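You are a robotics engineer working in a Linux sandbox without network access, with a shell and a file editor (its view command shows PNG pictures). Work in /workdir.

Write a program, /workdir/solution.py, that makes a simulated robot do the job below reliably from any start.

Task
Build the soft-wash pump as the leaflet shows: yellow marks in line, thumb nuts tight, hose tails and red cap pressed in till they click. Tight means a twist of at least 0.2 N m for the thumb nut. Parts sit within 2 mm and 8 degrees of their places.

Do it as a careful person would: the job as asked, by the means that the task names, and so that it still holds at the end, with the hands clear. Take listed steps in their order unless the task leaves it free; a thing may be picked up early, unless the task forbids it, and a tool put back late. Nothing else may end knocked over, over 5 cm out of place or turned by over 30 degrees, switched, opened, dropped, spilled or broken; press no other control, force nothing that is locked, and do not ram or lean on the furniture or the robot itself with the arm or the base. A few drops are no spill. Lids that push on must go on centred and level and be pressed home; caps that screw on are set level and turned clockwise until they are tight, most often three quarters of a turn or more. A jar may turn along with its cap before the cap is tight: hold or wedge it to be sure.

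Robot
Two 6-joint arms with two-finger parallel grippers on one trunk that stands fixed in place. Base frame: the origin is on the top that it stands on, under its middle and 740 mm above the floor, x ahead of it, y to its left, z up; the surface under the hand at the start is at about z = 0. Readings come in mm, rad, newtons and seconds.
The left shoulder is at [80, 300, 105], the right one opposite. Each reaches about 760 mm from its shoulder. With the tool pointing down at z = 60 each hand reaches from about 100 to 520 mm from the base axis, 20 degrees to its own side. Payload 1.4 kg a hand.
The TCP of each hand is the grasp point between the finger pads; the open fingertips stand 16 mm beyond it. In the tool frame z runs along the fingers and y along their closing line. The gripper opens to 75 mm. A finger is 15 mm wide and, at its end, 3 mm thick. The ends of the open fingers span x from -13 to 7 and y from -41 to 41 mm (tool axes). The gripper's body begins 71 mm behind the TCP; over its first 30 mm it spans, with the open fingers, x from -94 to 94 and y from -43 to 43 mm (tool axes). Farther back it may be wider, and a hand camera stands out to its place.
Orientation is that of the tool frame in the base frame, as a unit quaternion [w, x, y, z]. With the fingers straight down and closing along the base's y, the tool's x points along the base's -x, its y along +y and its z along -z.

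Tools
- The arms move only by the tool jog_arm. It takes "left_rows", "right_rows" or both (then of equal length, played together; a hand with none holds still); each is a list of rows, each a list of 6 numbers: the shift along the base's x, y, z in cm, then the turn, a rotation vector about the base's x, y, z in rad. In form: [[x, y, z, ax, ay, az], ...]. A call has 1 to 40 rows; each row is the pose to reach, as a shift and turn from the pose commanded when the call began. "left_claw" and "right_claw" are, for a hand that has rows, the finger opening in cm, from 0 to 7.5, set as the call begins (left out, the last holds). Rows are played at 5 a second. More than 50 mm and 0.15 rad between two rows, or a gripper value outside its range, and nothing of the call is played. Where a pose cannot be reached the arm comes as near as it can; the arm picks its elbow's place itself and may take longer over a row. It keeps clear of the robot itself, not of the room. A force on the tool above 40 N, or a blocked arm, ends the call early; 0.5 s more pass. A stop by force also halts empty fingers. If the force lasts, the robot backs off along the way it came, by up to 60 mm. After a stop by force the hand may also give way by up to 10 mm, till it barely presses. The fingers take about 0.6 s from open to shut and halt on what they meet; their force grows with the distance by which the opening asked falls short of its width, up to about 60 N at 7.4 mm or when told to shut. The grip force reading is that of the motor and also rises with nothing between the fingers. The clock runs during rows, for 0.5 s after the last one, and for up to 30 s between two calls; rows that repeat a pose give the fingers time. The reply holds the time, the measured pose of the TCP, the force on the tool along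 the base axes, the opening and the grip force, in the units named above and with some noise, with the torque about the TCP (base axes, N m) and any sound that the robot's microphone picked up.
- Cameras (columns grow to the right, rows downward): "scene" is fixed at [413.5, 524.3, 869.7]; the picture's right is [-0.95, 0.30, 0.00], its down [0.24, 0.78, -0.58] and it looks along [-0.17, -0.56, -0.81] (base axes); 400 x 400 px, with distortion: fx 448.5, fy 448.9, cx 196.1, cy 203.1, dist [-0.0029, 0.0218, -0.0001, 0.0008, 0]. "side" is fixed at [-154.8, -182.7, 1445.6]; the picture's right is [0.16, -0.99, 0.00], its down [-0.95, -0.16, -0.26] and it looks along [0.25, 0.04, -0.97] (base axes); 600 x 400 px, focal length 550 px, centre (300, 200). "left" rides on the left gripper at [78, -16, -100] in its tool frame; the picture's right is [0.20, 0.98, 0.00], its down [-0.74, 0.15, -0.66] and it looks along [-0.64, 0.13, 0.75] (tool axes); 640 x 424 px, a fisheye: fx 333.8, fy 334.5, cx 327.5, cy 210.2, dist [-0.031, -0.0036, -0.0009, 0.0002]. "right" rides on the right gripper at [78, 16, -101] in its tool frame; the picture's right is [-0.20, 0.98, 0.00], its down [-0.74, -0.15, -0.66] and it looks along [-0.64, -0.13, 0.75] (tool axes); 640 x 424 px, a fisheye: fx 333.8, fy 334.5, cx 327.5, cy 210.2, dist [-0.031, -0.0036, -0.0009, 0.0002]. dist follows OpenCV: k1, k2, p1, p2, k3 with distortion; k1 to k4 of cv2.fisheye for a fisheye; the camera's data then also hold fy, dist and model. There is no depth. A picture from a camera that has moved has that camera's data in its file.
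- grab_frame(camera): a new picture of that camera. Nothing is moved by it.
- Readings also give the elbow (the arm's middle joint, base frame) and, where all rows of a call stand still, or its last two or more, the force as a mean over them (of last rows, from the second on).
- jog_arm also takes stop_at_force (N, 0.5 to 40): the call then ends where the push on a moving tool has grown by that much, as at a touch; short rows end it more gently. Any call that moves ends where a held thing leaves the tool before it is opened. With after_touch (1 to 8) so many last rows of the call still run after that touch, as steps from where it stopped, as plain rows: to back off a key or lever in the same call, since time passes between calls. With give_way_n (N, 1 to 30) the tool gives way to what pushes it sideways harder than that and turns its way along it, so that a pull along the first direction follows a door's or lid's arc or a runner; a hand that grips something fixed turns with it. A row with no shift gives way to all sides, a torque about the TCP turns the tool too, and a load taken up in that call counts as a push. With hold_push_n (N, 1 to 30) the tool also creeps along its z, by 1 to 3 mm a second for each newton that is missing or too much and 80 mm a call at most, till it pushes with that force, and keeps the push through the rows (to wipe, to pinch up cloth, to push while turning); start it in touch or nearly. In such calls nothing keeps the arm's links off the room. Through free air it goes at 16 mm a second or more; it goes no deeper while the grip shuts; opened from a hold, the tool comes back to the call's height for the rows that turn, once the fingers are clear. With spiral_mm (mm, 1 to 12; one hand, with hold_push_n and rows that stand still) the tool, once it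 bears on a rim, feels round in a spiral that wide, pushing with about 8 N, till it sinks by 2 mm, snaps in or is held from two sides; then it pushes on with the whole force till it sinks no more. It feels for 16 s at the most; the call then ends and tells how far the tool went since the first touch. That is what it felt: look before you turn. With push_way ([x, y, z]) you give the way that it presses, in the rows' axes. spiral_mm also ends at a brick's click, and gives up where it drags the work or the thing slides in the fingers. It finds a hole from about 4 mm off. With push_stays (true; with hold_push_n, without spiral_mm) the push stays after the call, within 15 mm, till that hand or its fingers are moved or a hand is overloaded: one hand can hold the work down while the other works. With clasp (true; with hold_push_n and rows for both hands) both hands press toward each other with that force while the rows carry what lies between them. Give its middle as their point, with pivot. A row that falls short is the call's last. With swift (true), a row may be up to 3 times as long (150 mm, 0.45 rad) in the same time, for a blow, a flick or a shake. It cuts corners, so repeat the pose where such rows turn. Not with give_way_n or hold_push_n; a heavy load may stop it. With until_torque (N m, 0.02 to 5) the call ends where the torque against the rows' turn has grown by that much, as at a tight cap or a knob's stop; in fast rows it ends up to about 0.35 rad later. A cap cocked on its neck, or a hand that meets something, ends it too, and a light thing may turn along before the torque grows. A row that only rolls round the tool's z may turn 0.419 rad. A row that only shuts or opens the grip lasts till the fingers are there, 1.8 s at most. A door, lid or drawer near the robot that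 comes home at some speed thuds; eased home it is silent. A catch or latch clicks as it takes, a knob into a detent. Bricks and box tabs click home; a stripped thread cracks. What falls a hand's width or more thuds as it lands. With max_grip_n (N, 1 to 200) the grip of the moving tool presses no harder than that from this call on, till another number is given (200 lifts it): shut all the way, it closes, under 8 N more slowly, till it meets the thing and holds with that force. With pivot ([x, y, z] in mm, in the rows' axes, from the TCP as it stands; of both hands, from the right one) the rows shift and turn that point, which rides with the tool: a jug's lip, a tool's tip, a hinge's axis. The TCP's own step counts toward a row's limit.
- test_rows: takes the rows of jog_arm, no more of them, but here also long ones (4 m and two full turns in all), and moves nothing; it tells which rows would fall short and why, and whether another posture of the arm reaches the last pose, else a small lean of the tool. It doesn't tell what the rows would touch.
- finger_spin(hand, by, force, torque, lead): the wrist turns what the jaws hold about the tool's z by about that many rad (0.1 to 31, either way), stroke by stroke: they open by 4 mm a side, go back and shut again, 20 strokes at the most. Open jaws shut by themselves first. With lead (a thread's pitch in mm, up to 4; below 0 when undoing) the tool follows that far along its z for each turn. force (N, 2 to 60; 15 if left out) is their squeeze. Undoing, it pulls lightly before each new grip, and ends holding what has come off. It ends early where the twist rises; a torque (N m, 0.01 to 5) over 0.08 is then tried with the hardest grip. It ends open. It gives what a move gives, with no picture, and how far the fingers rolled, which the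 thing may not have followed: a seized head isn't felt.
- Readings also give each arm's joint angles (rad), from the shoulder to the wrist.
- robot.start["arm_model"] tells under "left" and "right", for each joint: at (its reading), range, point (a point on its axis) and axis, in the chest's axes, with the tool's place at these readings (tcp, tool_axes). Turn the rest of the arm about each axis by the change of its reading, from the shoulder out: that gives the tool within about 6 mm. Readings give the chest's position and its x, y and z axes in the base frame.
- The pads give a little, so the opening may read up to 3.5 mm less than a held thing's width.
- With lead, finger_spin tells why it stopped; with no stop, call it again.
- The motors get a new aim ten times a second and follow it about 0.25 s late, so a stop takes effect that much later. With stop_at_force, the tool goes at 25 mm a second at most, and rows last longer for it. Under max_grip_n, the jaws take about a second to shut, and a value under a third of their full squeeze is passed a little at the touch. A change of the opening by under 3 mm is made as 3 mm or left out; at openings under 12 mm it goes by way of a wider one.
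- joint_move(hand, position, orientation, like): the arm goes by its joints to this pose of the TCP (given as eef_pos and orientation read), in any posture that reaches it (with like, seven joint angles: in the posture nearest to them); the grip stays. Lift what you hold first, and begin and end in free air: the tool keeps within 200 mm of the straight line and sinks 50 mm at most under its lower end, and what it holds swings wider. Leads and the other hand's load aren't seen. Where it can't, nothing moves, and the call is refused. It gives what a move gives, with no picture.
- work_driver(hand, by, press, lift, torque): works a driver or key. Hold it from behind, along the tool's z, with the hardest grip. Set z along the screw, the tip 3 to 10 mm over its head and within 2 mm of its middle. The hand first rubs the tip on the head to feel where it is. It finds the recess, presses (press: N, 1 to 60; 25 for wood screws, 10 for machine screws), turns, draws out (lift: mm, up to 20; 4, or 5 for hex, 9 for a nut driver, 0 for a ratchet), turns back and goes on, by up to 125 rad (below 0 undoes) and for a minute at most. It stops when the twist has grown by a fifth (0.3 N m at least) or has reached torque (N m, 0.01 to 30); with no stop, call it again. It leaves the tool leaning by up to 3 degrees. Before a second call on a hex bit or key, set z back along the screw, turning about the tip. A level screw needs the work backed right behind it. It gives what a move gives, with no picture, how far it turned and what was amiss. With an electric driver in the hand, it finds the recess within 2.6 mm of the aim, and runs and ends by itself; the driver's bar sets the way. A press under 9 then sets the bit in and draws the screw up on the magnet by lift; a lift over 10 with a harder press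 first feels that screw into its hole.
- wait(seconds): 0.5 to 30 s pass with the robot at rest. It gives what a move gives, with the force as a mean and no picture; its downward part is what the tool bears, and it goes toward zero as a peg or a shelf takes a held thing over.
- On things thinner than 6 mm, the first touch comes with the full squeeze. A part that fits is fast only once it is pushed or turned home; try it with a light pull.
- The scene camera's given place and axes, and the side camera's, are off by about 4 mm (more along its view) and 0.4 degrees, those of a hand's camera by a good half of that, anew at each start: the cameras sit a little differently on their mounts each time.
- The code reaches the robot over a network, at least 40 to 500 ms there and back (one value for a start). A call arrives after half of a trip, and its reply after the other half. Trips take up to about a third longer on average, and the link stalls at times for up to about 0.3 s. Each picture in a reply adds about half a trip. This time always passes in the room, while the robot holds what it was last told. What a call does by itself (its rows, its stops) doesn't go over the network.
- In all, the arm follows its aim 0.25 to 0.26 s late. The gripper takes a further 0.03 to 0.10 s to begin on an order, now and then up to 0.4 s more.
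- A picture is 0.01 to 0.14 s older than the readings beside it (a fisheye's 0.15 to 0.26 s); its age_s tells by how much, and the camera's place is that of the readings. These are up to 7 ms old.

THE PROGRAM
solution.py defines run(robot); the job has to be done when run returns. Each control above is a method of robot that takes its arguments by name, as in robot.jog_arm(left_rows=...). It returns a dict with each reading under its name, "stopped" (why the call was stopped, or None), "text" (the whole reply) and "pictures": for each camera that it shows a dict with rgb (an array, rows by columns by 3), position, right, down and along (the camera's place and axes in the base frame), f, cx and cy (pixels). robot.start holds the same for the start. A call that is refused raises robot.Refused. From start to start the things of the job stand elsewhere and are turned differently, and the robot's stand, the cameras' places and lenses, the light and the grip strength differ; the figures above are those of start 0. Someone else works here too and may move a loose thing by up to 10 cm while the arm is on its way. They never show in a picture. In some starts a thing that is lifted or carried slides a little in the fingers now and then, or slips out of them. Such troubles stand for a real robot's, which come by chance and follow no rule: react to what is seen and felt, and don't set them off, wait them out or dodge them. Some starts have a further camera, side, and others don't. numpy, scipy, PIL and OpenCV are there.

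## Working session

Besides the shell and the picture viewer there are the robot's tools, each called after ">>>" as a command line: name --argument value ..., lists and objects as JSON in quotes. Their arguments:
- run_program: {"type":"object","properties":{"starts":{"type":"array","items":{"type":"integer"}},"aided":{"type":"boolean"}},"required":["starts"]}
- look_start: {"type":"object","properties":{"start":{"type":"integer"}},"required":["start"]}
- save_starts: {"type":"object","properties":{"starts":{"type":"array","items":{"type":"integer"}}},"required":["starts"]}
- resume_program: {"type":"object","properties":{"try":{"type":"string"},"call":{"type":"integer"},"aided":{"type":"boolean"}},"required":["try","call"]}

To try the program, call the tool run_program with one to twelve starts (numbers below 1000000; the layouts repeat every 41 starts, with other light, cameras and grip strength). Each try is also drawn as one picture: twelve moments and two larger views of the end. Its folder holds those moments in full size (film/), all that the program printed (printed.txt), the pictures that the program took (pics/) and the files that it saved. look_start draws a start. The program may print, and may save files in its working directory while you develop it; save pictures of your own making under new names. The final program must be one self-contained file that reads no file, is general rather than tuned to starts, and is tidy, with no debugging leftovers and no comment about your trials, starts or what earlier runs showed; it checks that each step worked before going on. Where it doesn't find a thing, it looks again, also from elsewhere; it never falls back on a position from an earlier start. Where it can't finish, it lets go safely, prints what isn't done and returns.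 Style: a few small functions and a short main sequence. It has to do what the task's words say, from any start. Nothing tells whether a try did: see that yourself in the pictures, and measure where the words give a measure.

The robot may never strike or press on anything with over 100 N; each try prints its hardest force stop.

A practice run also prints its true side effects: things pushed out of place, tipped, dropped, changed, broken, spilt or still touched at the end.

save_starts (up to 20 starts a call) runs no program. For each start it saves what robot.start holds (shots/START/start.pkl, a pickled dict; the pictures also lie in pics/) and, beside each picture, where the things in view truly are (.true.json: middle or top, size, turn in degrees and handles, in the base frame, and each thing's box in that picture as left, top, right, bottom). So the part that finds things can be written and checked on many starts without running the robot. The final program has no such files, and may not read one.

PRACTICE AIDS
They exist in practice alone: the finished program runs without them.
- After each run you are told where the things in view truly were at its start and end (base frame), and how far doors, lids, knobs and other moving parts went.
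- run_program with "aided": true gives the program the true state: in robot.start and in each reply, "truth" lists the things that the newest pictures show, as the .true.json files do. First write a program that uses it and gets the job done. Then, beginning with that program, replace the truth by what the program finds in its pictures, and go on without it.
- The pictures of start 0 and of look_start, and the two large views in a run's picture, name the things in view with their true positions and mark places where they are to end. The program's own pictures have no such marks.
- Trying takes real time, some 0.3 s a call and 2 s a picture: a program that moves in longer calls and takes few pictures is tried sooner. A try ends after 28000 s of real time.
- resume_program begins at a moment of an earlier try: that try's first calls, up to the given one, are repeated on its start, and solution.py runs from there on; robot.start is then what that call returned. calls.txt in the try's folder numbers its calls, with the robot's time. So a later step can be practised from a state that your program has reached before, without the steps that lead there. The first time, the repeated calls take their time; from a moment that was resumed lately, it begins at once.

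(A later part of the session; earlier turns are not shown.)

```bash
cd /workdir && cat src/i_colour.py src/j_identify.py src/k_seats.py src/k_survey.py
```

```text
# ---------------------------------------------------------------- hues

# Logarithms of red to green and of blue to green, less those of the mat.
TINTS = [("mat", 0, 0), ("mat", -0.05, -0.05), ("grey", 0.22, 0.2), ("grey", 0.24, 0.08), ("green", -0.36, -0.28),
         ("blue", -0.12, 0.5), ("brass", 0.3, -0.26), ("brass", 0.15, -0.38), ("orange", 0.8, -0.42), ("red", 0.72, 0.1)]
HUES = {name: k for k, name in enumerate(["mat", "tray", "red", "orange", "brass", "green", "blue", "grey"])}
GLARE = {"brass": "grey", "orange": "brass"}
UNKNOWN = -1


def worth_of(hue):
    """How much a pixel of each hue, or of none, speaks for a face of this hue."""
    worth = np.full(len(HUES) + 1, 0.2, np.float32)
    worth[[HUES["mat"], HUES["tray"], UNKNOWN, HUES[GLARE.get(hue, hue)], HUES[hue]]] = -1, -0.4, 0, 0.7, 1
    return worth


WORTH = np.array([worth_of(hue) for hue in HUES])


def uneven(light, face, size):
    """The pixels that edges set off from the plain face about them, leaving out its dark holes."""
    def morphed(image, how, width):
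        return cv2.morphologyEx(image.astype(np.float32), how, cv2.getStructuringElement(cv2.MORPH_ELLIPSE, (int(width) | 1,) * 2))

    steep = morphed(cv2.blur(light, (2, 2)), cv2.MORPH_GRADIENT, 3)
    dark = morphed(light < np.median(light[face]) - 0.7, cv2.MORPH_OPEN, 0.35 * size)
    edges = face & (steep > 2 * np.median(steep[face]) + 0.04) & (morphed(dark, cv2.MORPH_DILATE, 0.35 * size + 5) == 0)
    return morphed(morphed(edges, cv2.MORPH_CLOSE, 0.7 * size), cv2.MORPH_OPEN, 0.35 * size) > 0


def read_hues(scene, shot):
    """Gives each pixel its hue. Pixels on the furniture or on the robot get none, but for parts in front of them."""
    rows, columns = shot.masked.shape
    pixels = np.stack(np.meshgrid(np.arange(1.5, columns, 4), np.arange(1.5, rows, 4)), -1)
    eye, flat = shot.frame[:3, 3], pixels.reshape(-1, 2)
    ground, rays = shot.on_level(flat, 0), shot.rays(flat)

    def spread(mask):
        return cv2.resize(mask.reshape(pixels.shape[:2]).astype(np.float32), (columns, rows)) > 0.3

    blind = hidden(eye, ground, scene.uprights() + scene.pump(), -4) | (MAT.distance(apply(inv(scene.ground()), ground)) > 0)
    for arm in scene.arms:
        centres, radii = arm.balls(shot.angles if arm is shot.arm else shot.others, 75)
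        keep = slice(-4, None) if arm is shot.arm else radii > 7
        away = centres[keep] - eye
        blind |= (rays @ away.T > np.sqrt(np.maximum((away ** 2).sum(1) - (radii[keep] + 5) ** 2, 0))).any(1)
    blind = spread(blind) | shot.masked
    blind[np.hypot(*(np.moveaxis(np.mgrid[:rows, :columns][::-1], 0, -1) - shot.centre).T).T > 0.97 * shot.focal[0]] = True
    stand = spread(hidden(eye, ground, [(STAND, scene.ground())], -4))
    trays = spread(hidden(eye, ground, scene.trays(), -4))
    logs = np.log(shot.rgb + 4)
    mat = ~(blind | stand | trays | spread(hidden(eye, ground, scene.bodies(), -4)))
    if mat.sum() > 8000:
        shot.arm.mat_colour = np.median(logs[mat][::7], 0)
    logs -= shot.arm.mat_colour
    red, blue = logs[..., 0] - logs[..., 1], logs[..., 2] - logs[..., 1]
    nearest = np.argmin([(red - a) ** 2 + (blue - b) ** 2 for _, a, b in TINTS], 0)
    hues = np.array([HUES[name] for name, _, _ in TINTS], np.int16)[nearest]
    shot.tints = hues.copy()
    light = logs.mean(2)
    size = int(13 * max(1, 260 / eye[2]))
    around = cv2.morphologyEx(cv2.morphologyEx(light, cv2.MORPH_CLOSE, np.ones((size,) * 2)), cv2.MORPH_OPEN, np.ones((3 * size,) * 2))
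    dull = light < np.maximum(around, np.median(light[trays & ~blind]) if (trays & ~blind).any() else -FAR) + 0.25
    rack = spread(RACK.distance(apply(inv(scene.ground()), shot.on_level(flat, RACK_TOP) * (1, 1, 0))) < -7)
    if (rack & ~blind).any():
        dull &= ~uneven(light, rack & ~blind, size)
    hues[(trays & dull & (hues == HUES["grey"])) | (stand & np.isin(hues, (HUES["grey"], HUES["blue"])))] = HUES["tray"]
    hues[blind] = UNKNOWN
    shot.hues = hues


class TopView:
    """The share of each hue over a square of the bench, as the shots show it."""

    CELL = 3.0

    def __init__(self, shots, middle, reach, height=12.0, tints=False):
        steps = np.arange(-reach, reach + 1, self.CELL)
        self.places = np.stack(np.meshgrid(steps + middle[0], steps + middle[1], [height], indexing="ij"), -1)[:, :, 0]
        self.votes = np.zeros((len(HUES),) + self.places.shape[:2], np.float32)
        flat = self.places.reshape(-1, 3)
        for shot in shots:
            pixels = shot.project(flat).reshape(self.places.shape[:2] + (2,)).astype(np.float32)
            labels = (shot.tints if tints else shot.hues).astype(np.float32)
            labels[shot.masked] = UNKNOWN
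            hues = cv2.remap(labels, pixels, None, cv2.INTER_NEAREST, borderValue=UNKNOWN)
            away = shot.frame[:3, 3] - self.places
            weight = np.clip((unit(away)[..., 2] - 0.42) * 4, 0, 1) * (np.linalg.norm(away, axis=2) < 640)
            self.votes += (hues == np.arange(len(HUES))[:, None, None]) * weight
        self.seen = self.votes.sum(0) - 0.6 * self.votes[HUES["tray"]]

    def share(self, hues, outer, inner=-1.0):
        """The share of the hues on a ring about each cell."""
        steps = np.arange(-int(outer / self.CELL), int(outer / self.CELL) + 1) * self.CELL
        radius = np.hypot(*np.meshgrid(steps, steps))
        band = ((radius <= outer) & (radius > inner)).astype(np.float32)
        part, whole = (cv2.filter2D(cells, -1, band / band.sum()) for cells in (self.votes[np.unique(hues)].sum(0), self.seen))
        return part / np.maximum(whole, 0.5)

    def near(self, place, radius):
        return np.linalg.norm(self.places[..., :2] - place[:2], axis=2) < radius

    def peak(self, scores):
        best = np.unravel_index(scores.argmax(), scores.shape)
        return self.places[best], scores[best]


def find_leaflet(scene, shots):
    """Fits the leaflet's lower edge and corners to where the mat ends."""
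    view = TopView(shots, apply(scene.ground(), (200, 0, 0)), 360, height=0.0, tints=True)
    mat = cv2.blur(np.minimum(view.votes[HUES["mat"]] / np.maximum(0.4 * view.seen, 0.3), 1), (3, 3))
    along, back = np.linspace(-200, 200, 21), np.linspace(6, 40, 5)
    inner = np.array([(7, y, 0) for y in along] + [(x, y, 0) for x in back for y in (-203, 203)])
    outer = np.array([(-7, y, 0) for y in along] + [(x, y, 0) for x in back for y in (-217, 217)])

    def score(frames):
        cells = [(np.einsum("nij,kj->nki", frames[:, :2, :3], points) + frames[:, None, :2, 3] - view.places[0, 0, :2])
                 / view.CELL for points in (outer, inner)]
        return np.subtract(*(cv2.remap(mat, c[..., ::-1].astype(np.float32), None, cv2.INTER_LINEAR).mean(1) for c in cells))

    shifts = np.array([standing((x, y, 0)) for x in range(100, 230, 3) for y in range(-99, 100, 3)])
    frames = [shifts @ standing((0, 0, 0), yaw) for yaw in np.arange(-0.12, 0.121, 0.01)]
    scores = np.array([score(scene.ground() @ some) for some in frames])
    best = np.unravel_index(scores.argmax(), scores.shape)
    scene.leaflet = frames[best[0]][best[1]] if scores[best] > 0.4 else None
    return scores[best]


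# ---------------------------------------------------------------- telling the parts and their poses

RESTING = [6, 6, 2.5, 0.02, 0.02, 0.3]
ALONE = np.eye(4)


def coat_of(kind):
    """The part's body as its hues divide it, and the hue of each of its solids."""
    shape, hues = COATS.get(kind) or (SHAPES[kind], [KINDS[kind].hue] * len(SHAPES[kind].solids))
    return shape, [HUES[hue] for hue in hues]


def hues_of(kind):
    """The hues that speak for the part."""
    return np.flatnonzero((WORTH[[hue for hue in coat_of(kind)[1] if hue]] > 0.5).any(0))


def silhouette(shot, frame, shape, values):
    """The corner of the patch of a picture that the body covers, and the patch with the values of its solids."""
    circle = np.array([polar(1, a) for a in np.linspace(0, 2 * np.pi, 16, endpoint=False)])
    rims = np.array([[(x, y, z) + r * circle for z in (low, high)] for x, y, low, high, r in shape.solids])
    points = apply(frame, rims.reshape(len(rims), -1, 3))
    pixels = shot.project(points.reshape(-1, 3)).reshape(len(rims), -1, 2)
    corner = np.floor(pixels.min((0, 1))).astype(int) - 3
    mask = np.zeros(np.ceil(pixels.max((0, 1)) - corner + 4).astype(int)[::-1], np.uint8)
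    for k in np.argsort(-np.linalg.norm(points.mean(1) - shot.frame[:3, 3], axis=1)):
        cv2.fillConvexPoly(mask, cv2.convexHull(((pixels[k] - corner) * 8).round().astype(np.int32)), values[k], shift=3)
    return corner, mask


def patch(image, corner, size, outside=0):
    return cv2.warpAffine(image, np.c_[np.eye(2), -corner], tuple(int(n) for n in size), flags=cv2.INTER_NEAREST,
                          borderValue=outside)


def explain(shots, thing):
    """Takes the pixels that a known thing covers out of the shots' hues."""
    for shot in shots:
        corner, mask = silhouette(shot, thing.frame, thing.shape, [1] * len(thing.shape.solids))
        shot.hues[patch(cv2.dilate(mask, np.ones((7, 7))), -corner, shot.hues.shape[::-1]) > 0] = UNKNOWN


def slide_over(shots, kind, frame, reach):
    """The frame shifted over the bench to where the part covers most of its hues, and that area."""
    steps = np.arange(-reach, reach + 0.1, 1.5)
    shifts = np.stack(np.meshgrid(steps, steps, [0.0]), -1)[:, :, 0]
    middle, total = apply(frame, UP * SHAPES[kind].height / 2), 0
    for shot in shots:
        corner, mask = silhouette(shot, frame, *coat_of(kind))
        moves = (shot.project(middle + shifts.reshape(-1, 3)) - shot.project(middle)).reshape(shifts.shape[:2] + (2,))
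        pad = int(np.abs(moves).max()) + 2
        hues = patch(shot.hues, corner - pad, np.array(mask.shape[::-1]) + 2 * pad, UNKNOWN)
        areas = sum(cv2.matchTemplate(WORTH[hue][hues], (mask == hue).astype(np.float32), cv2.TM_CCORR)
                    for hue in set(coat_of(kind)[1]) if hue)
        pixel = np.linalg.norm(middle - shot.frame[:3, 3]) / shot.focal[0]
        total = total + cv2.remap(cv2.dilate(areas, np.ones((3, 3))) + areas, (moves + pad).astype(np.float32), None,
                                  cv2.INTER_LINEAR) * pixel ** 2 / 2
    return shifted(frame, shifts[np.unravel_index(total.argmax(), total.shape)]), total.max() / len(shots)


def fill(shot, kind, frame):
    """The share of the part's known pixels that have the right hue."""
    corner, mask = silhouette(shot, frame, *coat_of(kind))
    inside = patch(shot.hues, corner, mask.shape[::-1], UNKNOWN)[mask > 0]
    return (WORTH[mask[mask > 0], inside] > 0.5).sum() / max((inside != UNKNOWN).sum(), 0.3 * len(inside), 1)


def fit_resting(shots, kind, frame, others=()):
    """Fits the body in each shot alone, as their poses differ a little; gives the fits and their mean frame."""
    bodies = [(SHAPES[kind], ALONE)]
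    fits = []
    for shot in shots:
        start = search_edges(shot, bodies, frame, 5, others, 1)[0]
        fits.append(fit_edges([shot], bodies, start, RESTING, (4, 3, 2, 2), others, frame))
    weights = np.array([(fit.share ** 2 * fit.count + 1e-6) / np.linalg.norm(frame[:3, 3] - shot.frame[:3, 3]) ** 2
                        for shot, fit in zip(shots, fits)])
    step = np.average([between(frame, fit.frame) for fit in fits], 0, weights)
    return fits, twisted(frame, step * (1, 1, 0, 0, 0, 1))


def best_shots(shots, place, count=3):
    """The nearest shots that have the place in plain view."""
    def plain(shot):
        pixels = shot.project(place + np.r_[np.eye(3), -np.eye(3)] * 6)
        return shot.shows(pixels).all() and (shot.hues[tuple(pixels.round().astype(int).T[::-1])] != UNKNOWN).sum() > 3

    good = filter(plain, shots)
    return sorted(good, key=lambda shot: np.linalg.norm(shot.frame[:3, 3] - place))[:count]


def rest_poses(scene, kind, place):
    """For each way in which the part can rest at the place, its poses. In the rack it may stand in a hole."""
    shape = SHAPES[kind]
    for level in sorted({scene.level(place + polar(12, angle)) for angle in range(6)}):
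        for tilt in KINDS[kind].rests:
            yaws = np.arange(16) * np.pi / 8 if 0 < tilt < FLIPPED else [0]
            yield [shape.resting(tilt, yaw, np.r_[place[:2], level]) for yaw in yaws]
        if level == RACK_TOP and len(shape.solids) > 1:
            yield [shape.resting(0, 0, np.r_[place[:2], level - min(shape.solids[0, 3], 11)])]


def judged(shots, kind, frame, others):
    """The part fitted near the frame, with how well it explains the edges and hues of the shots."""
    fits, frame = fit_resting(shots, kind, frame, others)
    thing = Thing(kind, frame)
    thing.edges = np.mean([fit.share for fit in fits])
    thing.fill = np.mean([fill(shot, kind, fit.frame) for shot, fit in zip(shots, fits)])
    thing.merit = thing.edges - max(0, abs(thing.fill - KINDS[kind].share) - 0.15)
    return thing


def small_part(scene, shots, kinds, hue, place, others, expected=None):
    """Of the small parts of these kinds and this hue, in all their resting poses, the likeliest at the place."""
    guesses = []
    for kind in (kind for kind in kinds if kind not in PLATES and HUES[hue] in hues_of(kind)):
        for rank, frames in enumerate(rest_poses(scene, kind, place)):
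            slid = sorted((slide_over(shots, kind, frame, 15) for frame in frames), key=lambda pair: -pair[1])
            guesses += [(kind, frame, area, 0.08 * (rank == 0) - 0.15 * (hue != KINDS[kind].hue)) for frame, area in slid[:4]]
    guesses = [(judged(shots, kind, frame, others), area, bonus)
               for kind, frame, area, bonus in sorted(guesses, key=lambda guess: -guess[2])[:10]]
    if expected is not None:
        thing = judged(shots, expected.kind, expected.frame, others)
        area = slide_over(shots, thing.kind, thing.frame, 3)[1]
        guesses.append((thing, area, 0.02 + 0.08 * (abs(lean(thing.frame) - KINDS[thing.kind].rests[0]) < 0.1)))
    most = max(100, *(area for _, area, _ in guesses))
    note(None, 'guesses', *['%s %.0f e%.2f f%.2f a%.0f =%.2f;' % (g.kind, 57.3 * lean(g.frame), g.edges, g.fill, a, g.merit + b + 0.8 * a / most) for g, a, b in sorted(guesses, key=lambda g: -g[0].merit - g[2] - 0.8 * g[1] / most)[:3]])
    return max(guesses, key=lambda guess: guess[0].merit + 0.8 * guess[1] / most + guess[2])[0]


def turn_plate(shots, kind, frame, others):
    """The plate near the frame, turned so that its holes and bosses lie on those of the shots."""
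    yaws = np.arange(0, 2 * np.pi if kind == "cover" else THIRD, np.pi / 45)
    scores = np.zeros(len(yaws))
    for shot, fit in zip(shots, fit_resting(shots, kind, frame, others)[0]):
        for k, yaw in enumerate(yaws):
            _, pixels, normals = shot.outline([(SHAPES[kind], fit.frame @ standing((0, 0, 0), yaw))], others)
            if len(pixels):
                offsets, strengths = shot.nearest_edges(pixels, normals, 2)
                scores[k] += np.mean(strengths / (strengths + 4) * np.exp(-offsets ** 2 / 2))
    return judged(shots, kind, frame @ standing((0, 0, 0), yaws[scores.argmax()]), others)


def plate_place(shots, kind, middle, reach):
    """Where the top view looks most like this plate, and how much."""
    view, hues = TopView(shots, middle, reach, SHAPES[kind].solids[0, 3]), hues_of(kind)
    inside = view.share(HUES["mat"], 15) if kind == "housing" else view.share(hues, 34)
    return view.peak(view.share(hues, 50, 37) * inside.clip(None, 0.7) / 0.7)


def hue_peaks(shots, kinds, middle, reach):
    """The places in the top view where a hue of the small parts of these kinds gathers, with that hue."""
    view = TopView(shots, middle, reach)
    for hue in (hue for hue in HUES if any(HUES[hue] in hues_of(kind) for kind in kinds if kind not in PLATES)):
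        scores = view.share(HUES[hue], 16 if hue == "red" else 7)
        for _ in range(16):
            place, score = view.peak(scores)
            if score < (0.22 if hue == "red" else 0.35):
                break
            scores[view.near(place, 14)] = 0
            if TopView(shots, place, 6).votes[HUES[hue]].mean() > 0.15 or hue == "red":
                yield hue, place


def read_unexplained(scene, shots, skip=None):
    """Gives the shots the hues of all that is not known."""
    for shot in shots:
        read_hues(scene, shot.placed())
    for thing in scene.loose:
        if thing is not skip:
            explain(shots, thing)


def take_stock(scene, shots, middle=(300, 0), reach=690):
    """Adds the missing parts that the shots show within reach of the middle."""
    def accept(thing):
        filled = thing.fill / KINDS[thing.kind].share
        plain = thing.edges > 0.42 and filled > 0.5 and thing.edges + filled > 1.12
        if plain and thing.middle[0] > 30 and not scene.crowds(thing):
            note(None, 'FOUND', thing.kind, thing.middle, 57.3 * lean(thing.frame), thing.edges, thing.fill)
            scene.loose.append(thing)
            explain(shots, thing)

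    read_unexplained(scene, shots)
    kinds = missing(scene)
    for kind in (kind for kind in kinds if kind in PLATES):
        place, score = plate_place(shots, kind, middle, reach)
        near = best_shots(shots, place)
        if score > 0.55 and near:
            frame = slide_over(near, kind, standing(place * (1, 1, 0)), 15)[0]
            accept(turn_plate(near, kind, frame, scene.bodies()))
    for hue, place in hue_peaks(shots, kinds, middle, reach):
        if best_shots(shots, place):
            accept(small_part(scene, best_shots(shots, place), kinds, hue, place, scene.bodies()))


# ---------------------------------------------------------------- the leaflet's steps

# A part's place in the motor's axes, how far above it the part meets the hole or pin that guides it,
# and from how far above it the part may slide home by itself.
Seat = namedtuple("Seat", "kind frame lead slide", defaults=(1.0,))
STEPS = [
    Seat("bearing", standing((0, 0, 0)), 12.5, 5),
    Seat("housing", standing((0, 0, 0)), STUD_TOP, 5),
    Seat("diaphragm", standing((0, 0, 20)), STUD_TOP - 20),
    *[Seat("piston", standing(polar(25, (k + 0.5) * THIRD, 17.2)), 6.8) for k in (0, 2, 1)],
    Seat("plate", standing((0, 0, 24)), STUD_TOP - 24),
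    *[Seat("inlet", standing(polar(25, (k + 0.5) * THIRD, 38)), 6) for k in (0, 2, 1)],
    Seat("outlet", standing((0, 0, 48)), 6),
    Seat("cover", standing((0, 0, 44)), STUD_TOP - 44),
    *[Seat("nut", standing(polar(STUD_CIRCLE, k * THIRD, 68)), STUD_TOP - 68, 0) for k in range(3)],
    Seat("cap", standing((0, 0, 80)), 7, 2),
    *[Seat("tail", standing(polar(37, side * THIRD / 2, 63)), 10.3, 3.5) for side in (-1, 1)],
]


def turns_of(kind):
    """The turns about its own axis that leave a part the same."""
    return AROUND[:1] if kind == "cover" else AROUND[::SIDES // 3] if kind in PLATES else AROUND


def release_frames(scene, seat):
    return scene.motor.frame @ shifted(seat.frame, UP * seat.slide) @ turns_of(seat.kind)


def rise_over(seat):
    """How far above where it is let go a part is clear of the pump."""
    return max(seat.lead, STUD_TOP - seat.frame[2, 3]) - seat.slide + 9


# ---------------------------------------------------------------- finding the parts

def survey(scene, arm, spots, times=2, most=7):
    """Pictures from high up that together show each of the spots so many times."""
    take_turn(scene, arm, 0)
    draw, count = scene.dice.uniform, 400
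    flip = scene.dice.choice((-1, 1), count)
    postures = np.c_[draw(-1, 1.7, count) * arm.side, draw(-0.3, 0.5, count), draw(1.1, 1.8, count),
                     draw(1.2, 1.42, count), flip * draw(0.3, 0.9, count), -flip * draw(1.2, 1.9, count)]
    postures = postures[scene.clearance(arm, postures, 0) > 30]
    lens, covers = arm.shot(), []
    for lens.frame in arm.tool(postures) @ arm.lens():
        away = lens.frame[:3, 3] - spots
        near = (np.linalg.norm(away, axis=1) < 540) & (unit(away)[:, 2] > 0.6)
        covers.append(near & lens.shows(lens.project(spots)) & scene.in_sight(lens.frame[:3, 3], spots, scene.pump()))
    covers, needed, chosen = np.array(covers), np.full(len(spots), float(times)), []
    while len(chosen) < most:
        gain = covers @ needed.clip(0) ** 2 * [all(np.abs(q - postures[k]).max() > 0.25 for k in chosen) for q in postures]
        if gain.max() < 1:
            break
        chosen.append(gain.argmax())
        needed -= covers[chosen[-1]]
    shots = []
    for angles in sorted(postures[chosen], key=lambda q: (q[5] > 0, q[0] * q[5])):
        with contextlib.suppress(Trouble):
            shots.append(look_from(scene, arm, angles))
    return shots


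def spots_of(scene, arm):
    """Points on the mat that this arm is the nearer one to, and reaches."""
    spots = np.array([(x, y, 12.0) for x in range(0, 680, 45) for y in range(-760, 761, 45)])
    keep = (spots[:, 1] * arm.side > -30) & (np.linalg.norm(spots - arm.chain.base, axis=1) < 640)
    keep &= MAT.distance(apply(inv(scene.ground()), spots)) < -60
    return spots[keep & (scene.gaps(spots + 6 * UP, 0.0, []) > 0)]


def surplus(scene, kind):
    """How many more parts of this kind are known than the pump needs."""
    return sum(shape is SHAPES[kind] for shape, _ in scene.bodies()) - sum(seat.kind == kind for seat in STEPS)


def missing(scene):
    return [kind for kind in KINDS if surplus(scene, kind) < 0]


def look_over_bench(scene):
    """Finds the leaflet and the parts in pictures of the whole bench."""
    shots = [shot for arm in scene.arms[::-1] for shot in survey(scene, arm, spots_of(scene, arm))]
    note(None, 'SURVEY', [shot.n for shot in shots])
    if scene.leaflet is None:
        read_unexplained(scene, shots)
        find_leaflet(scene, shots)
    take_stock(scene, shots)


def look_around(scene, place):
    """Finds the parts near a place."""
    spots = np.array([(x, y, 12.0) for x in range(-120, 121, 30) for y in range(-120, 121, 30)]) + place * (1, 1, 0)
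    arm = min(scene.arms, key=lambda arm: np.linalg.norm(place - arm.chain.base))
    shots = survey(scene, arm, spots, 2, 4)
    note(None, 'AROUND', place, [shot.n for shot in shots])
    take_stock(scene, shots, place, 150)


def seek(scene, kind):
    """A loose part of this kind. What is missing is looked for where it was last seen, then everywhere."""
    if scene.last_seen is not None:
        look_around(scene, scene.last_seen)
        scene.last_seen = None
        if missing(scene):
            look_over_bench(scene)
    for attempt in range(3):
        things = [thing for thing in scene.loose if thing.kind == kind]
        if things:
            return min(things, key=lambda thing: (len(thing.tried), scene.level(thing.middle)))
        scene.loose = [] if attempt else [thing for thing in scene.loose if surplus(scene, thing.kind) <= 0]
        look_over_bench(scene)
    raise Trouble(f"no {kind} was found")
```

```bash
cd /workdir && cat src/l_grasps.py src/m_handling.py
```

```text
# ---------------------------------------------------------------- choosing grasps

# The band of a part that is gripped: its heights, its width and its distance from the axis.
Hold = namedtuple("Hold", "low high width aside", defaults=(0,))
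HOLDS = {"housing": Hold(0, 20, 18, 43), "diaphragm": Hold(4, 16, 15.8), "plate": Hold(20, 30, 21.8),
         "cover": Hold(18, 34, 38), "bearing": Hold(0, 12, 32), "piston": Hold(6.8, 15.6, 17.8),
         "inlet": Hold(6, 16, 15.4), "outlet": Hold(6, 16, 15.4), "nut": Hold(20, 32, 25.6),
         "tail": Hold(10, 22, 16.5), "cap": Hold(0, 24, 31.6)}
Move = namedtuple("Move", "arm grasp hold stop")
SIDES = 36
AROUND = np.array([standing((0, 0, 0), yaw) for yaw in np.arange(SIDES) * 2 * np.pi / SIDES])
PICK_SLACK, RELEASE_SLACK, HOVER, NEVER = 14.0, 6.0, 40.0, 1e3


@functools.lru_cache(None)
def grasps_of(kind):
    """Tool poses in the part's axes, by style and by side, and how poor the hold of each style is."""
    hold, styles, costs = HOLDS[kind], [], []
    band = np.array([(x, 0, z) for x in (-2, 0, 2) for z in np.linspace(hold.low, hold.high, 21)])
    slips = np.array([(0, 0, 0), (2.5, 0, 0), (-2.5, 0, 0), (0, 0, 3.5)])
    pitches = np.arange(-0.8, 0.85, 0.1) if kind in PLATES else np.arange(-2.75, 2.8, 0.125)
    for pitch, share, depth, aside in itertools.product(pitches, (0.35, 0.5, 0.7), (13, 11, 8, 4), {hold.aside, -hold.aside}):
        turn = rot((0, -pitch, 0)) @ TOOL_DOWN
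        tool = pose(turn, (0, aside, hold.low + share * (hold.high - hold.low)) - turn @ (2.5 if depth > 9 else 0.5, 0, depth))
        x, _, z = np.moveaxis(apply(inv(tool), band) + slips[:, None], -1, 0)
        inside = (x < FINGER_EDGE) & (z < 16) & (z > -12) & (x > np.maximum(z - 19, -10))
        overlaps = (hold.high - hold.low) * inside.mean(1)
        if overlaps[0] > 4.5:
            styles.append(tool)
            costs.append(10 * np.exp(-overlaps / 4).mean() + 1.5 * abs(pitch) + 4 * max(0, pitch - 1.1))
    return AROUND @ np.array(styles)[:, None], np.array(costs)


def strain(scene, arm, tools, gaps, rise, bodies):
    """How near the arm comes to its limits and to things when it sinks to these poses, with the two finger gaps."""
    flat = tools.reshape(-1, 4, 4)
    cost = np.full(len(flat), NEVER)
    corners = np.r_[FINGER_BALLS[[0, 2, -1]] + (0, gaps[0] / 2, 0, 0), [(88, 18, -108, 21)]]
    corners = np.r_[corners, corners * (1, -1, 1, 1)]
    good = np.flatnonzero((flat[:, 2, :3] @ corners[:, :3].T + flat[:, 2, 3:] - corners[:, 3]).min(1) > 0)
    paths = arm.solve(np.array([pose(None, UP * height) @ flat[good] for height in (0, 3, rise / 2, rise)]))
    room = np.minimum(arm.chain.room(paths), 1.35 - np.abs(paths[..., 4])).min(0)
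    clear, home = np.where(room > 0.04, 99.0, -1), scene.other(arm).home
    for path, gap in zip(paths, gaps * 2):
        if (clear > 0.5).any():
            clear[clear > 0.5] = np.minimum(clear[clear > 0.5], scene.clearance(arm, path[clear > 0.5], gap, bodies, others=home))
    cost[good] = np.where(clear > 0.5, 8 * np.exp(-clear.clip(0) / 1.5) + 6 * np.exp(-room.clip(0) / 0.08)
                          + 0.4 * paths[0, :, 4] ** 2 + 0.1 * paths[0, :, 5] ** 2, NEVER)
    return cost.reshape(tools.shape[:-2])


def free_spots(scene, thing):
    """Places on the mat with room for the thing: one between the arms, one before each, then any."""
    spots = np.array([(x, y, 0.0) for x in range(90, 480, 15) for y in range(-540, 541, 15)])
    room = scene.gaps(spots + 5 * UP, 0.0, scene.bodies(thing), 200, floor=False) - thing.shape.radius
    aims = [(220, 0, 0), (280, 250, 0), (280, -250, 0)]
    while True:
        aim = aims.pop(0) if aims else np.r_[scene.dice.uniform((120, -400), (450, 400)), 0]
        spot = spots[np.argmax(4 * room.clip(None, 45) - 500 * (room < 15) - np.linalg.norm(spots - aim, axis=1))]
        room[np.linalg.norm(spots - spot, axis=1) < 40] = 0
        yield spot


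class Stop:
    """A pose in which a part can be left, that in which it then rests, and the cost of each grasp for both."""

    def __init__(self, release, rest, leave, take):
        self.release, self.rest, self.leave, self.take = release, rest, leave, take


def grasp_costs(scene, kind, frame, slacks, rise, bodies):
    tools, gaps = frame @ grasps_of(kind)[0], [HOLDS[kind].width + slack for slack in slacks]
    return np.array([strain(scene, arm, tools, gaps, rise, bodies) for arm in scene.arms])


def stops_at(scene, thing, spot):
    """The poses in which the thing could be put down at the spot, to be gripped anew."""
    shape, bodies = thing.shape, scene.bodies(thing)

    def costs(frame):
        return grasp_costs(scene, thing.kind, frame, [PICK_SLACK] * 2, HOVER, bodies)

    rest = standing(spot)
    if thing.kind in PLATES:
        cost = costs(rest)
        return [Stop(*[rest @ AROUND[k]] * 2, *[np.roll(cost, -k, 2)] * 2) for k in range(SIDES)]
    stops = [Stop(rest, rest, *[costs(rest)] * 2)] if thing.kind != "tail" else []
    if lean(thing.frame) > 0.5:
        tilt = max(tilt for tilt in KINDS[thing.kind].rests if tilt < 2)
        for yaw in scene.dice.uniform(0, 2 * np.pi) + np.arange(6) * np.pi / 3:
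            rest = shape.resting(tilt, yaw, spot)
            take = costs(rest)
            release = shape.resting(tilt + 0.33, yaw, spot) if lean(thing.frame) > 2.5 else rest
            stops.append(Stop(release, rest, take if release is rest else costs(release), take))
    return stops


def shunned(thing, grasps):
    """A cost for grasps that are like those that were tried in vain."""
    return sum(8 * np.exp(((grasps[..., :3, :3] * grasp[:3, :3]).sum((-2, -1)) - 3) / 0.15) for grasp in thing.tried)


def plan_move(scene, thing, seats, rise):
    """The move that takes the thing toward its seat, with the stop to leave it at if it can't go straight there."""
    kind, grasps, hold_costs = thing.kind, grasps_of(thing.kind)[0], grasps_of(thing.kind)[1][:, None]

    def link(take, leave):
        return take + hold_costs + (leave if kind in PLATES else leave.min(2, keepdims=True))

    start = grasp_costs(scene, kind, thing.frame, [PICK_SLACK] * 2, HOVER, scene.bodies())
    goal = np.min([grasp_costs(scene, kind, seat, (RELEASE_SLACK, 0), rise, scene.bodies(thing)) for seat in seats], 0)
    best, stop, stops = link(start, goal), None, []
    for tries, spot in zip(range(7), free_spots(scene, thing)):
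        if best.min() < 9 + 4 * tries or start.min() >= NEVER:
            break
        stops += stops_at(scene, thing, spot)
        to_go = np.array([link(each.take, goal).min() for each in stops])
        for near in [stops[k] for k in np.argsort(to_go)[:4]]:
            to_go = np.minimum(to_go, [link(each.take, near.leave).min() + 5 + to_go[stops.index(near)] for each in stops])
        for each, rest in zip(stops, to_go):
            costs = link(start, each.leave) + 5 + rest
            if costs.min() < best.min():
                best, stop = costs, each
    for _ in range(60):
        arm, style, side = np.unravel_index((best + shunned(thing, grasps)).argmin(), best.shape)
        if best[arm, style, side] >= NEVER:
            break
        if scene.arms[arm].may_reach(thing.frame @ grasps[style, side]):
            note(None, 'cost', best[arm, style, side], start[arm, style, side], np.arctan2(-grasps[style, side][2, 0], -grasps[style, side][2, 2]))
            return Move(scene.arms[arm], grasps[style, side], HOLDS[kind], stop)
        thing.tried.append(grasps[style, side])
        best[arm, style, side] = NEVER
    return None


def plan_rescue(scene, thing):
    """A move that only gets a small part out of a tight place, gripped askew by any of its steps or by its ends."""
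    def tools(values):
        yaw, roll, pitch, height, depth = values.reshape(5, -1)
        frames = np.tile(np.eye(4), (len(yaw), 1, 1))
        frames[:, :3, :3] = spins(2, yaw) @ spins(0, roll) @ spins(1, pitch) @ TOOL_DOWN
        frames[:, :3, 3] = apply(thing.frame, np.outer(height, UP)) - frames[:, :3, 2] * depth[:, None] - 2.5 * frames[:, :3, 0]
        return frames

    def cost(values, arm, hold):
        frames = tools(values)
        paths = arm.solve(np.concatenate([pose(None, UP * height) @ frames for height in (0, 15, HOVER)]))
        clear = scene.clearance(arm, paths, hold.width + PICK_SLACK, others=scene.other(arm).home)
        clear = np.minimum(clear, 40 * arm.chain.room(paths) - 1).reshape(3, -1).min(0)
        skew = np.arcsin(np.abs(frames[:, :3, 1] @ thing.frame[:3, 2])) - LEVEL * (hold.width == thing.shape.height)
        return 4 * skew ** 2 + 4 * values[1] ** 2 - clear.clip(None, 3.5) + shunned(thing, inv(thing.frame) @ frames) / 4

    half, options = thing.shape.height / 2, []
    holds = [Hold(low, high, 2 * radius) for _, _, low, high, radius in thing.shape.solids]
    for arm, hold in itertools.product(scene.arms, holds + [Hold(half - 4, half + 4, 2 * half)]):
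        bounds = [(-np.pi, np.pi), (-0.5, 0.5), (-1.1, 1.1), (hold.low + 3, hold.high - 3), (8, 13)]
        best = differential_evolution(cost, bounds, (arm, hold), "randtobest1bin", 30, 20, polish=False, vectorized=True,
                                      updating="deferred", seed=scene.dice)
        note(None, 'RESCUE', arm.name, hold.width, best.fun, best.x)
        options.append((best.fun, Move(arm, inv(thing.frame) @ tools(best.x)[0], hold, None)))
    least, move = min(options, key=lambda option: option[0])
    return move if least < 2 else None


# ---------------------------------------------------------------- picking up and putting down

def lose(scene, thing, place):
    """Forgets where the thing is, so that it will be looked for."""
    scene.loose = [other for other in scene.loose if other is not thing]
    scene.last_seen = place
    return Trouble(f"the {thing.kind} is not where it was")


def inspect(scene, shot, thing):
    """Makes sure, in a picture from close by, that the thing is there and lies as was thought."""
    shots, others = thing.close_ups + [shot], scene.bodies(thing)
    read_unexplained(scene, shots, thing)
    start = search_edges(shot, thing.body, thing.frame, 25, others)[0]
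    near = fit_edges([shot], thing.body, start, RESTING, others=others, guess=thing.frame).frame
    near = shifted(thing.frame, near[:3, 3] - thing.frame[:3, 3])
    if thing.kind in PLATES:
        found = turn_plate(shots, thing.kind, near, others)
        near = min(found.frame @ turns_of(thing.kind), key=lambda frame: np.linalg.norm(between(thing.frame, frame)[3:]))
    else:
        found = small_part(scene, shots, KINDS, KINDS[thing.kind].hue, thing.middle, others, Thing(thing.kind, near))
        near = aligned(pose(thing.frame[:3, :3], found.frame[:3, 3]), found.frame[:3, 2])
    turn = np.linalg.norm(between(thing.frame, near)[3:])
    note(shot, 'INSPECT', thing.kind, found.kind, found.middle - thing.middle, 57.3 * turn, found.edges, found.fill, draw=[(found.body, found.frame, others)])
    if found.edges < 0.35 or fill(shot, found.kind, found.frame) < 0.45 * KINDS[found.kind].share:
        raise lose(scene, thing, thing.middle)
    if found.kind != thing.kind or turn > 0.22 or np.linalg.norm(found.middle - thing.middle) > 18:
        found.close_ups = shots[-2:]
        scene.loose[scene.loose.index(thing)] = found
        raise Trouble(f"the {thing.kind} lies otherwise than was thought")
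    thing.frame = near


def locate(scene, shots, thing, reach):
    """Fits a resting thing anew in pictures from close by, the last of which is new."""
    views, others = [shot.close_up() for shot in shots], scene.bodies(thing)
    start = search_edges(views[-1], thing.body, thing.frame, reach, others)[0]
    fit = fit_edges(views, thing.body, start, RESTING, others=others, guess=thing.frame)
    note(shots[-1], 'locate', thing.kind, between(thing.frame, fit.frame) * DEG, fit, draw=[(thing.body, fit.frame, others)])
    if fit.share < 0.3:
        raise lose(scene, thing, thing.middle)
    thing.frame = fit.frame


def pick(scene, thing, move):
    arm, grasp, hold, _ = move
    thing.tried.append(grasp)
    take_turn(scene, arm, hold.width + PICK_SLACK)
    shots = [look_from(scene, arm, arm.solve(shifted(thing.frame @ grasp, UP * HOVER)))]
    inspect(scene, shots[0], thing)
    locate(scene, shots, thing, 8)
    arm.glide(shifted(thing.frame @ grasp, UP * 12))
    arm.settle(0.015, 8)
    shots.append(look(scene, arm))
    locate(scene, shots, thing, 8)
    for _ in range(3):
        arm.reach(thing.frame @ grasp)
        locate(scene, shots + [look(scene, arm)], thing, 4)
        miss = np.linalg.norm(between(arm.tool(), thing.frame @ grasp)[:3])
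        if not 1.8 < miss < 10:
            break
    found = inv(arm.tool()) @ thing.frame
    if miss < 6:
        arm.grip(0)
    note(None, 'gap', arm.gap, hold.width, arm.reply[arm.name + '_gripper_force'], miss)
    if not -4.5 < arm.gap - hold.width < 2.5:
        arm.grip(hold.width + PICK_SLACK)
        arm.glide(shifted(arm.tool(), UP * HOVER))
        thing.close_ups = []
        raise Trouble(f"the {thing.kind} was missed")
    arm.held = Thing(thing.kind, squeezed(found, grasp, hold))
    arm.held.width = hold.width
    scene.loose.remove(thing)
    arm.glide(shifted(arm.tool(arm.aim), UP * HOVER), 12, 0)
    refit_held(scene, look(scene, arm), 1.0)


def squeezed(frame, grasp, hold):
    """A part's frame in the tool's axes once the closing fingers have centred it and turned it square."""
    band = pose(None, UP * (hold.low + hold.high) / 2)
    frame = aligned(frame @ band, unit(frame[:3, 2] * ((0, 1, 0) if abs(frame[1, 2]) > 0.85 else (1, 0, 1))))
    frame[1, 3] = (inv(grasp) @ band)[1, 3]
    return frame @ inv(band)


def check_grip(scene, arm):
    if arm.gap < arm.held.width - 5:
        thing, arm.held = arm.held, None
        raise lose(scene, thing, arm.tool()[:3, 3])


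def refit_held(scene, shot, sideways=0.2):
    """Measures where the part sits in the fingers, between which it can slide and tilt."""
    arm, held = shot.arm, shot.arm.held
    check_grip(scene, arm)
    view, tool = shot.close_up(), arm.tool(shot.angles)
    others, guess = scene.pump() if held.kind not in PLATES else [], tool @ held.frame
    axes, turn = np.kron(np.eye(2), tool[:3, :3]), 0.04 if held.kind in PLATES else 0.015
    prior = axes @ np.diag(np.array([0.5, sideways, 0.5, turn, turn, turn]) ** -2) @ axes.T
    starts = [guess, search_edges(view, held.body, guess, 16, others)[0]]
    starts += [guess @ standing((0, 0, 0), yaw) for yaw in (-0.2, -0.1, 0.1, 0.2) if held.kind in PLATES]
    fits = [fit_edges([view], held.body, start, prior, (4, 3, 2, 2), others, guess) for start in starts]
    fit = max(fits, key=lambda fit: fit.share + (fit is fits[0]) * (0.03 if held.kind in PLATES else 0.1))
    note(shot, 'held', between(held.frame, inv(tool) @ fit.frame) * DEG, *fits, draw=[(held.body, fit.frame, others)])
    held.frame = inv(tool) @ fit.frame


def let_go(scene, arm, rise):
    arm.grip(arm.held.width + RELEASE_SLACK + 1)
    arm.held = None
    arm.glide(shifted(arm.tool(arm.aim), UP * rise), 10)


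def best_tool(scene, arm, frames, rise):
    """The tool pose that brings the held part to one of the frames most easily, or None."""
    tools = frames @ inv(arm.held.frame)
    costs = strain(scene, arm, tools, [arm.held.width + RELEASE_SLACK, arm.gap], rise, scene.bodies())
    if costs.min() < NEVER: note(None, 'best tool', costs.min())
    return tools[costs.argmin()] if costs.min() < NEVER else None


def other_stops(scene, thing):
    """Any stops at which the thing can rest, on free spots."""
    for spot, tilt in itertools.product(itertools.islice(free_spots(scene, thing), 10), KINDS[thing.kind].rests):
        for yaw in np.arange(12 if thing.kind in PLATES or 0 < tilt < FLIPPED else 1) * np.pi / 6:
            yield Stop(*[thing.shape.resting(tilt, yaw, spot)] * 2, None, None)


def put_down(scene, arm, *planned):
    """Leaves the held part at the planned stop, or else at any other; a little above it if the fingers are in the way."""
    kind = arm.held.kind
    for stop, above in itertools.product([*planned, *other_stops(scene, arm.held)], (0, 3, 6)):
        tool = best_tool(scene, arm, shifted(stop.release, UP * above) @ (AROUND[:1] if kind in PLATES else AROUND), HOVER)
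        if tool is not None:
            break
    else:
        raise Trouble(f"no place was found to put the {kind} down")
    park(scene, scene.other(arm))
    travel(scene, arm, arm.solve(shifted(tool, UP * HOVER)))
    check_grip(scene, arm)
    arm.glide(shifted(tool, UP * 8))
    arm.settle(0.015, 8)
    arm.glide(shifted(tool, -UP), 3)
    let_go(scene, arm, HOVER)
    scene.loose.append(Thing(kind, stop.rest))
```

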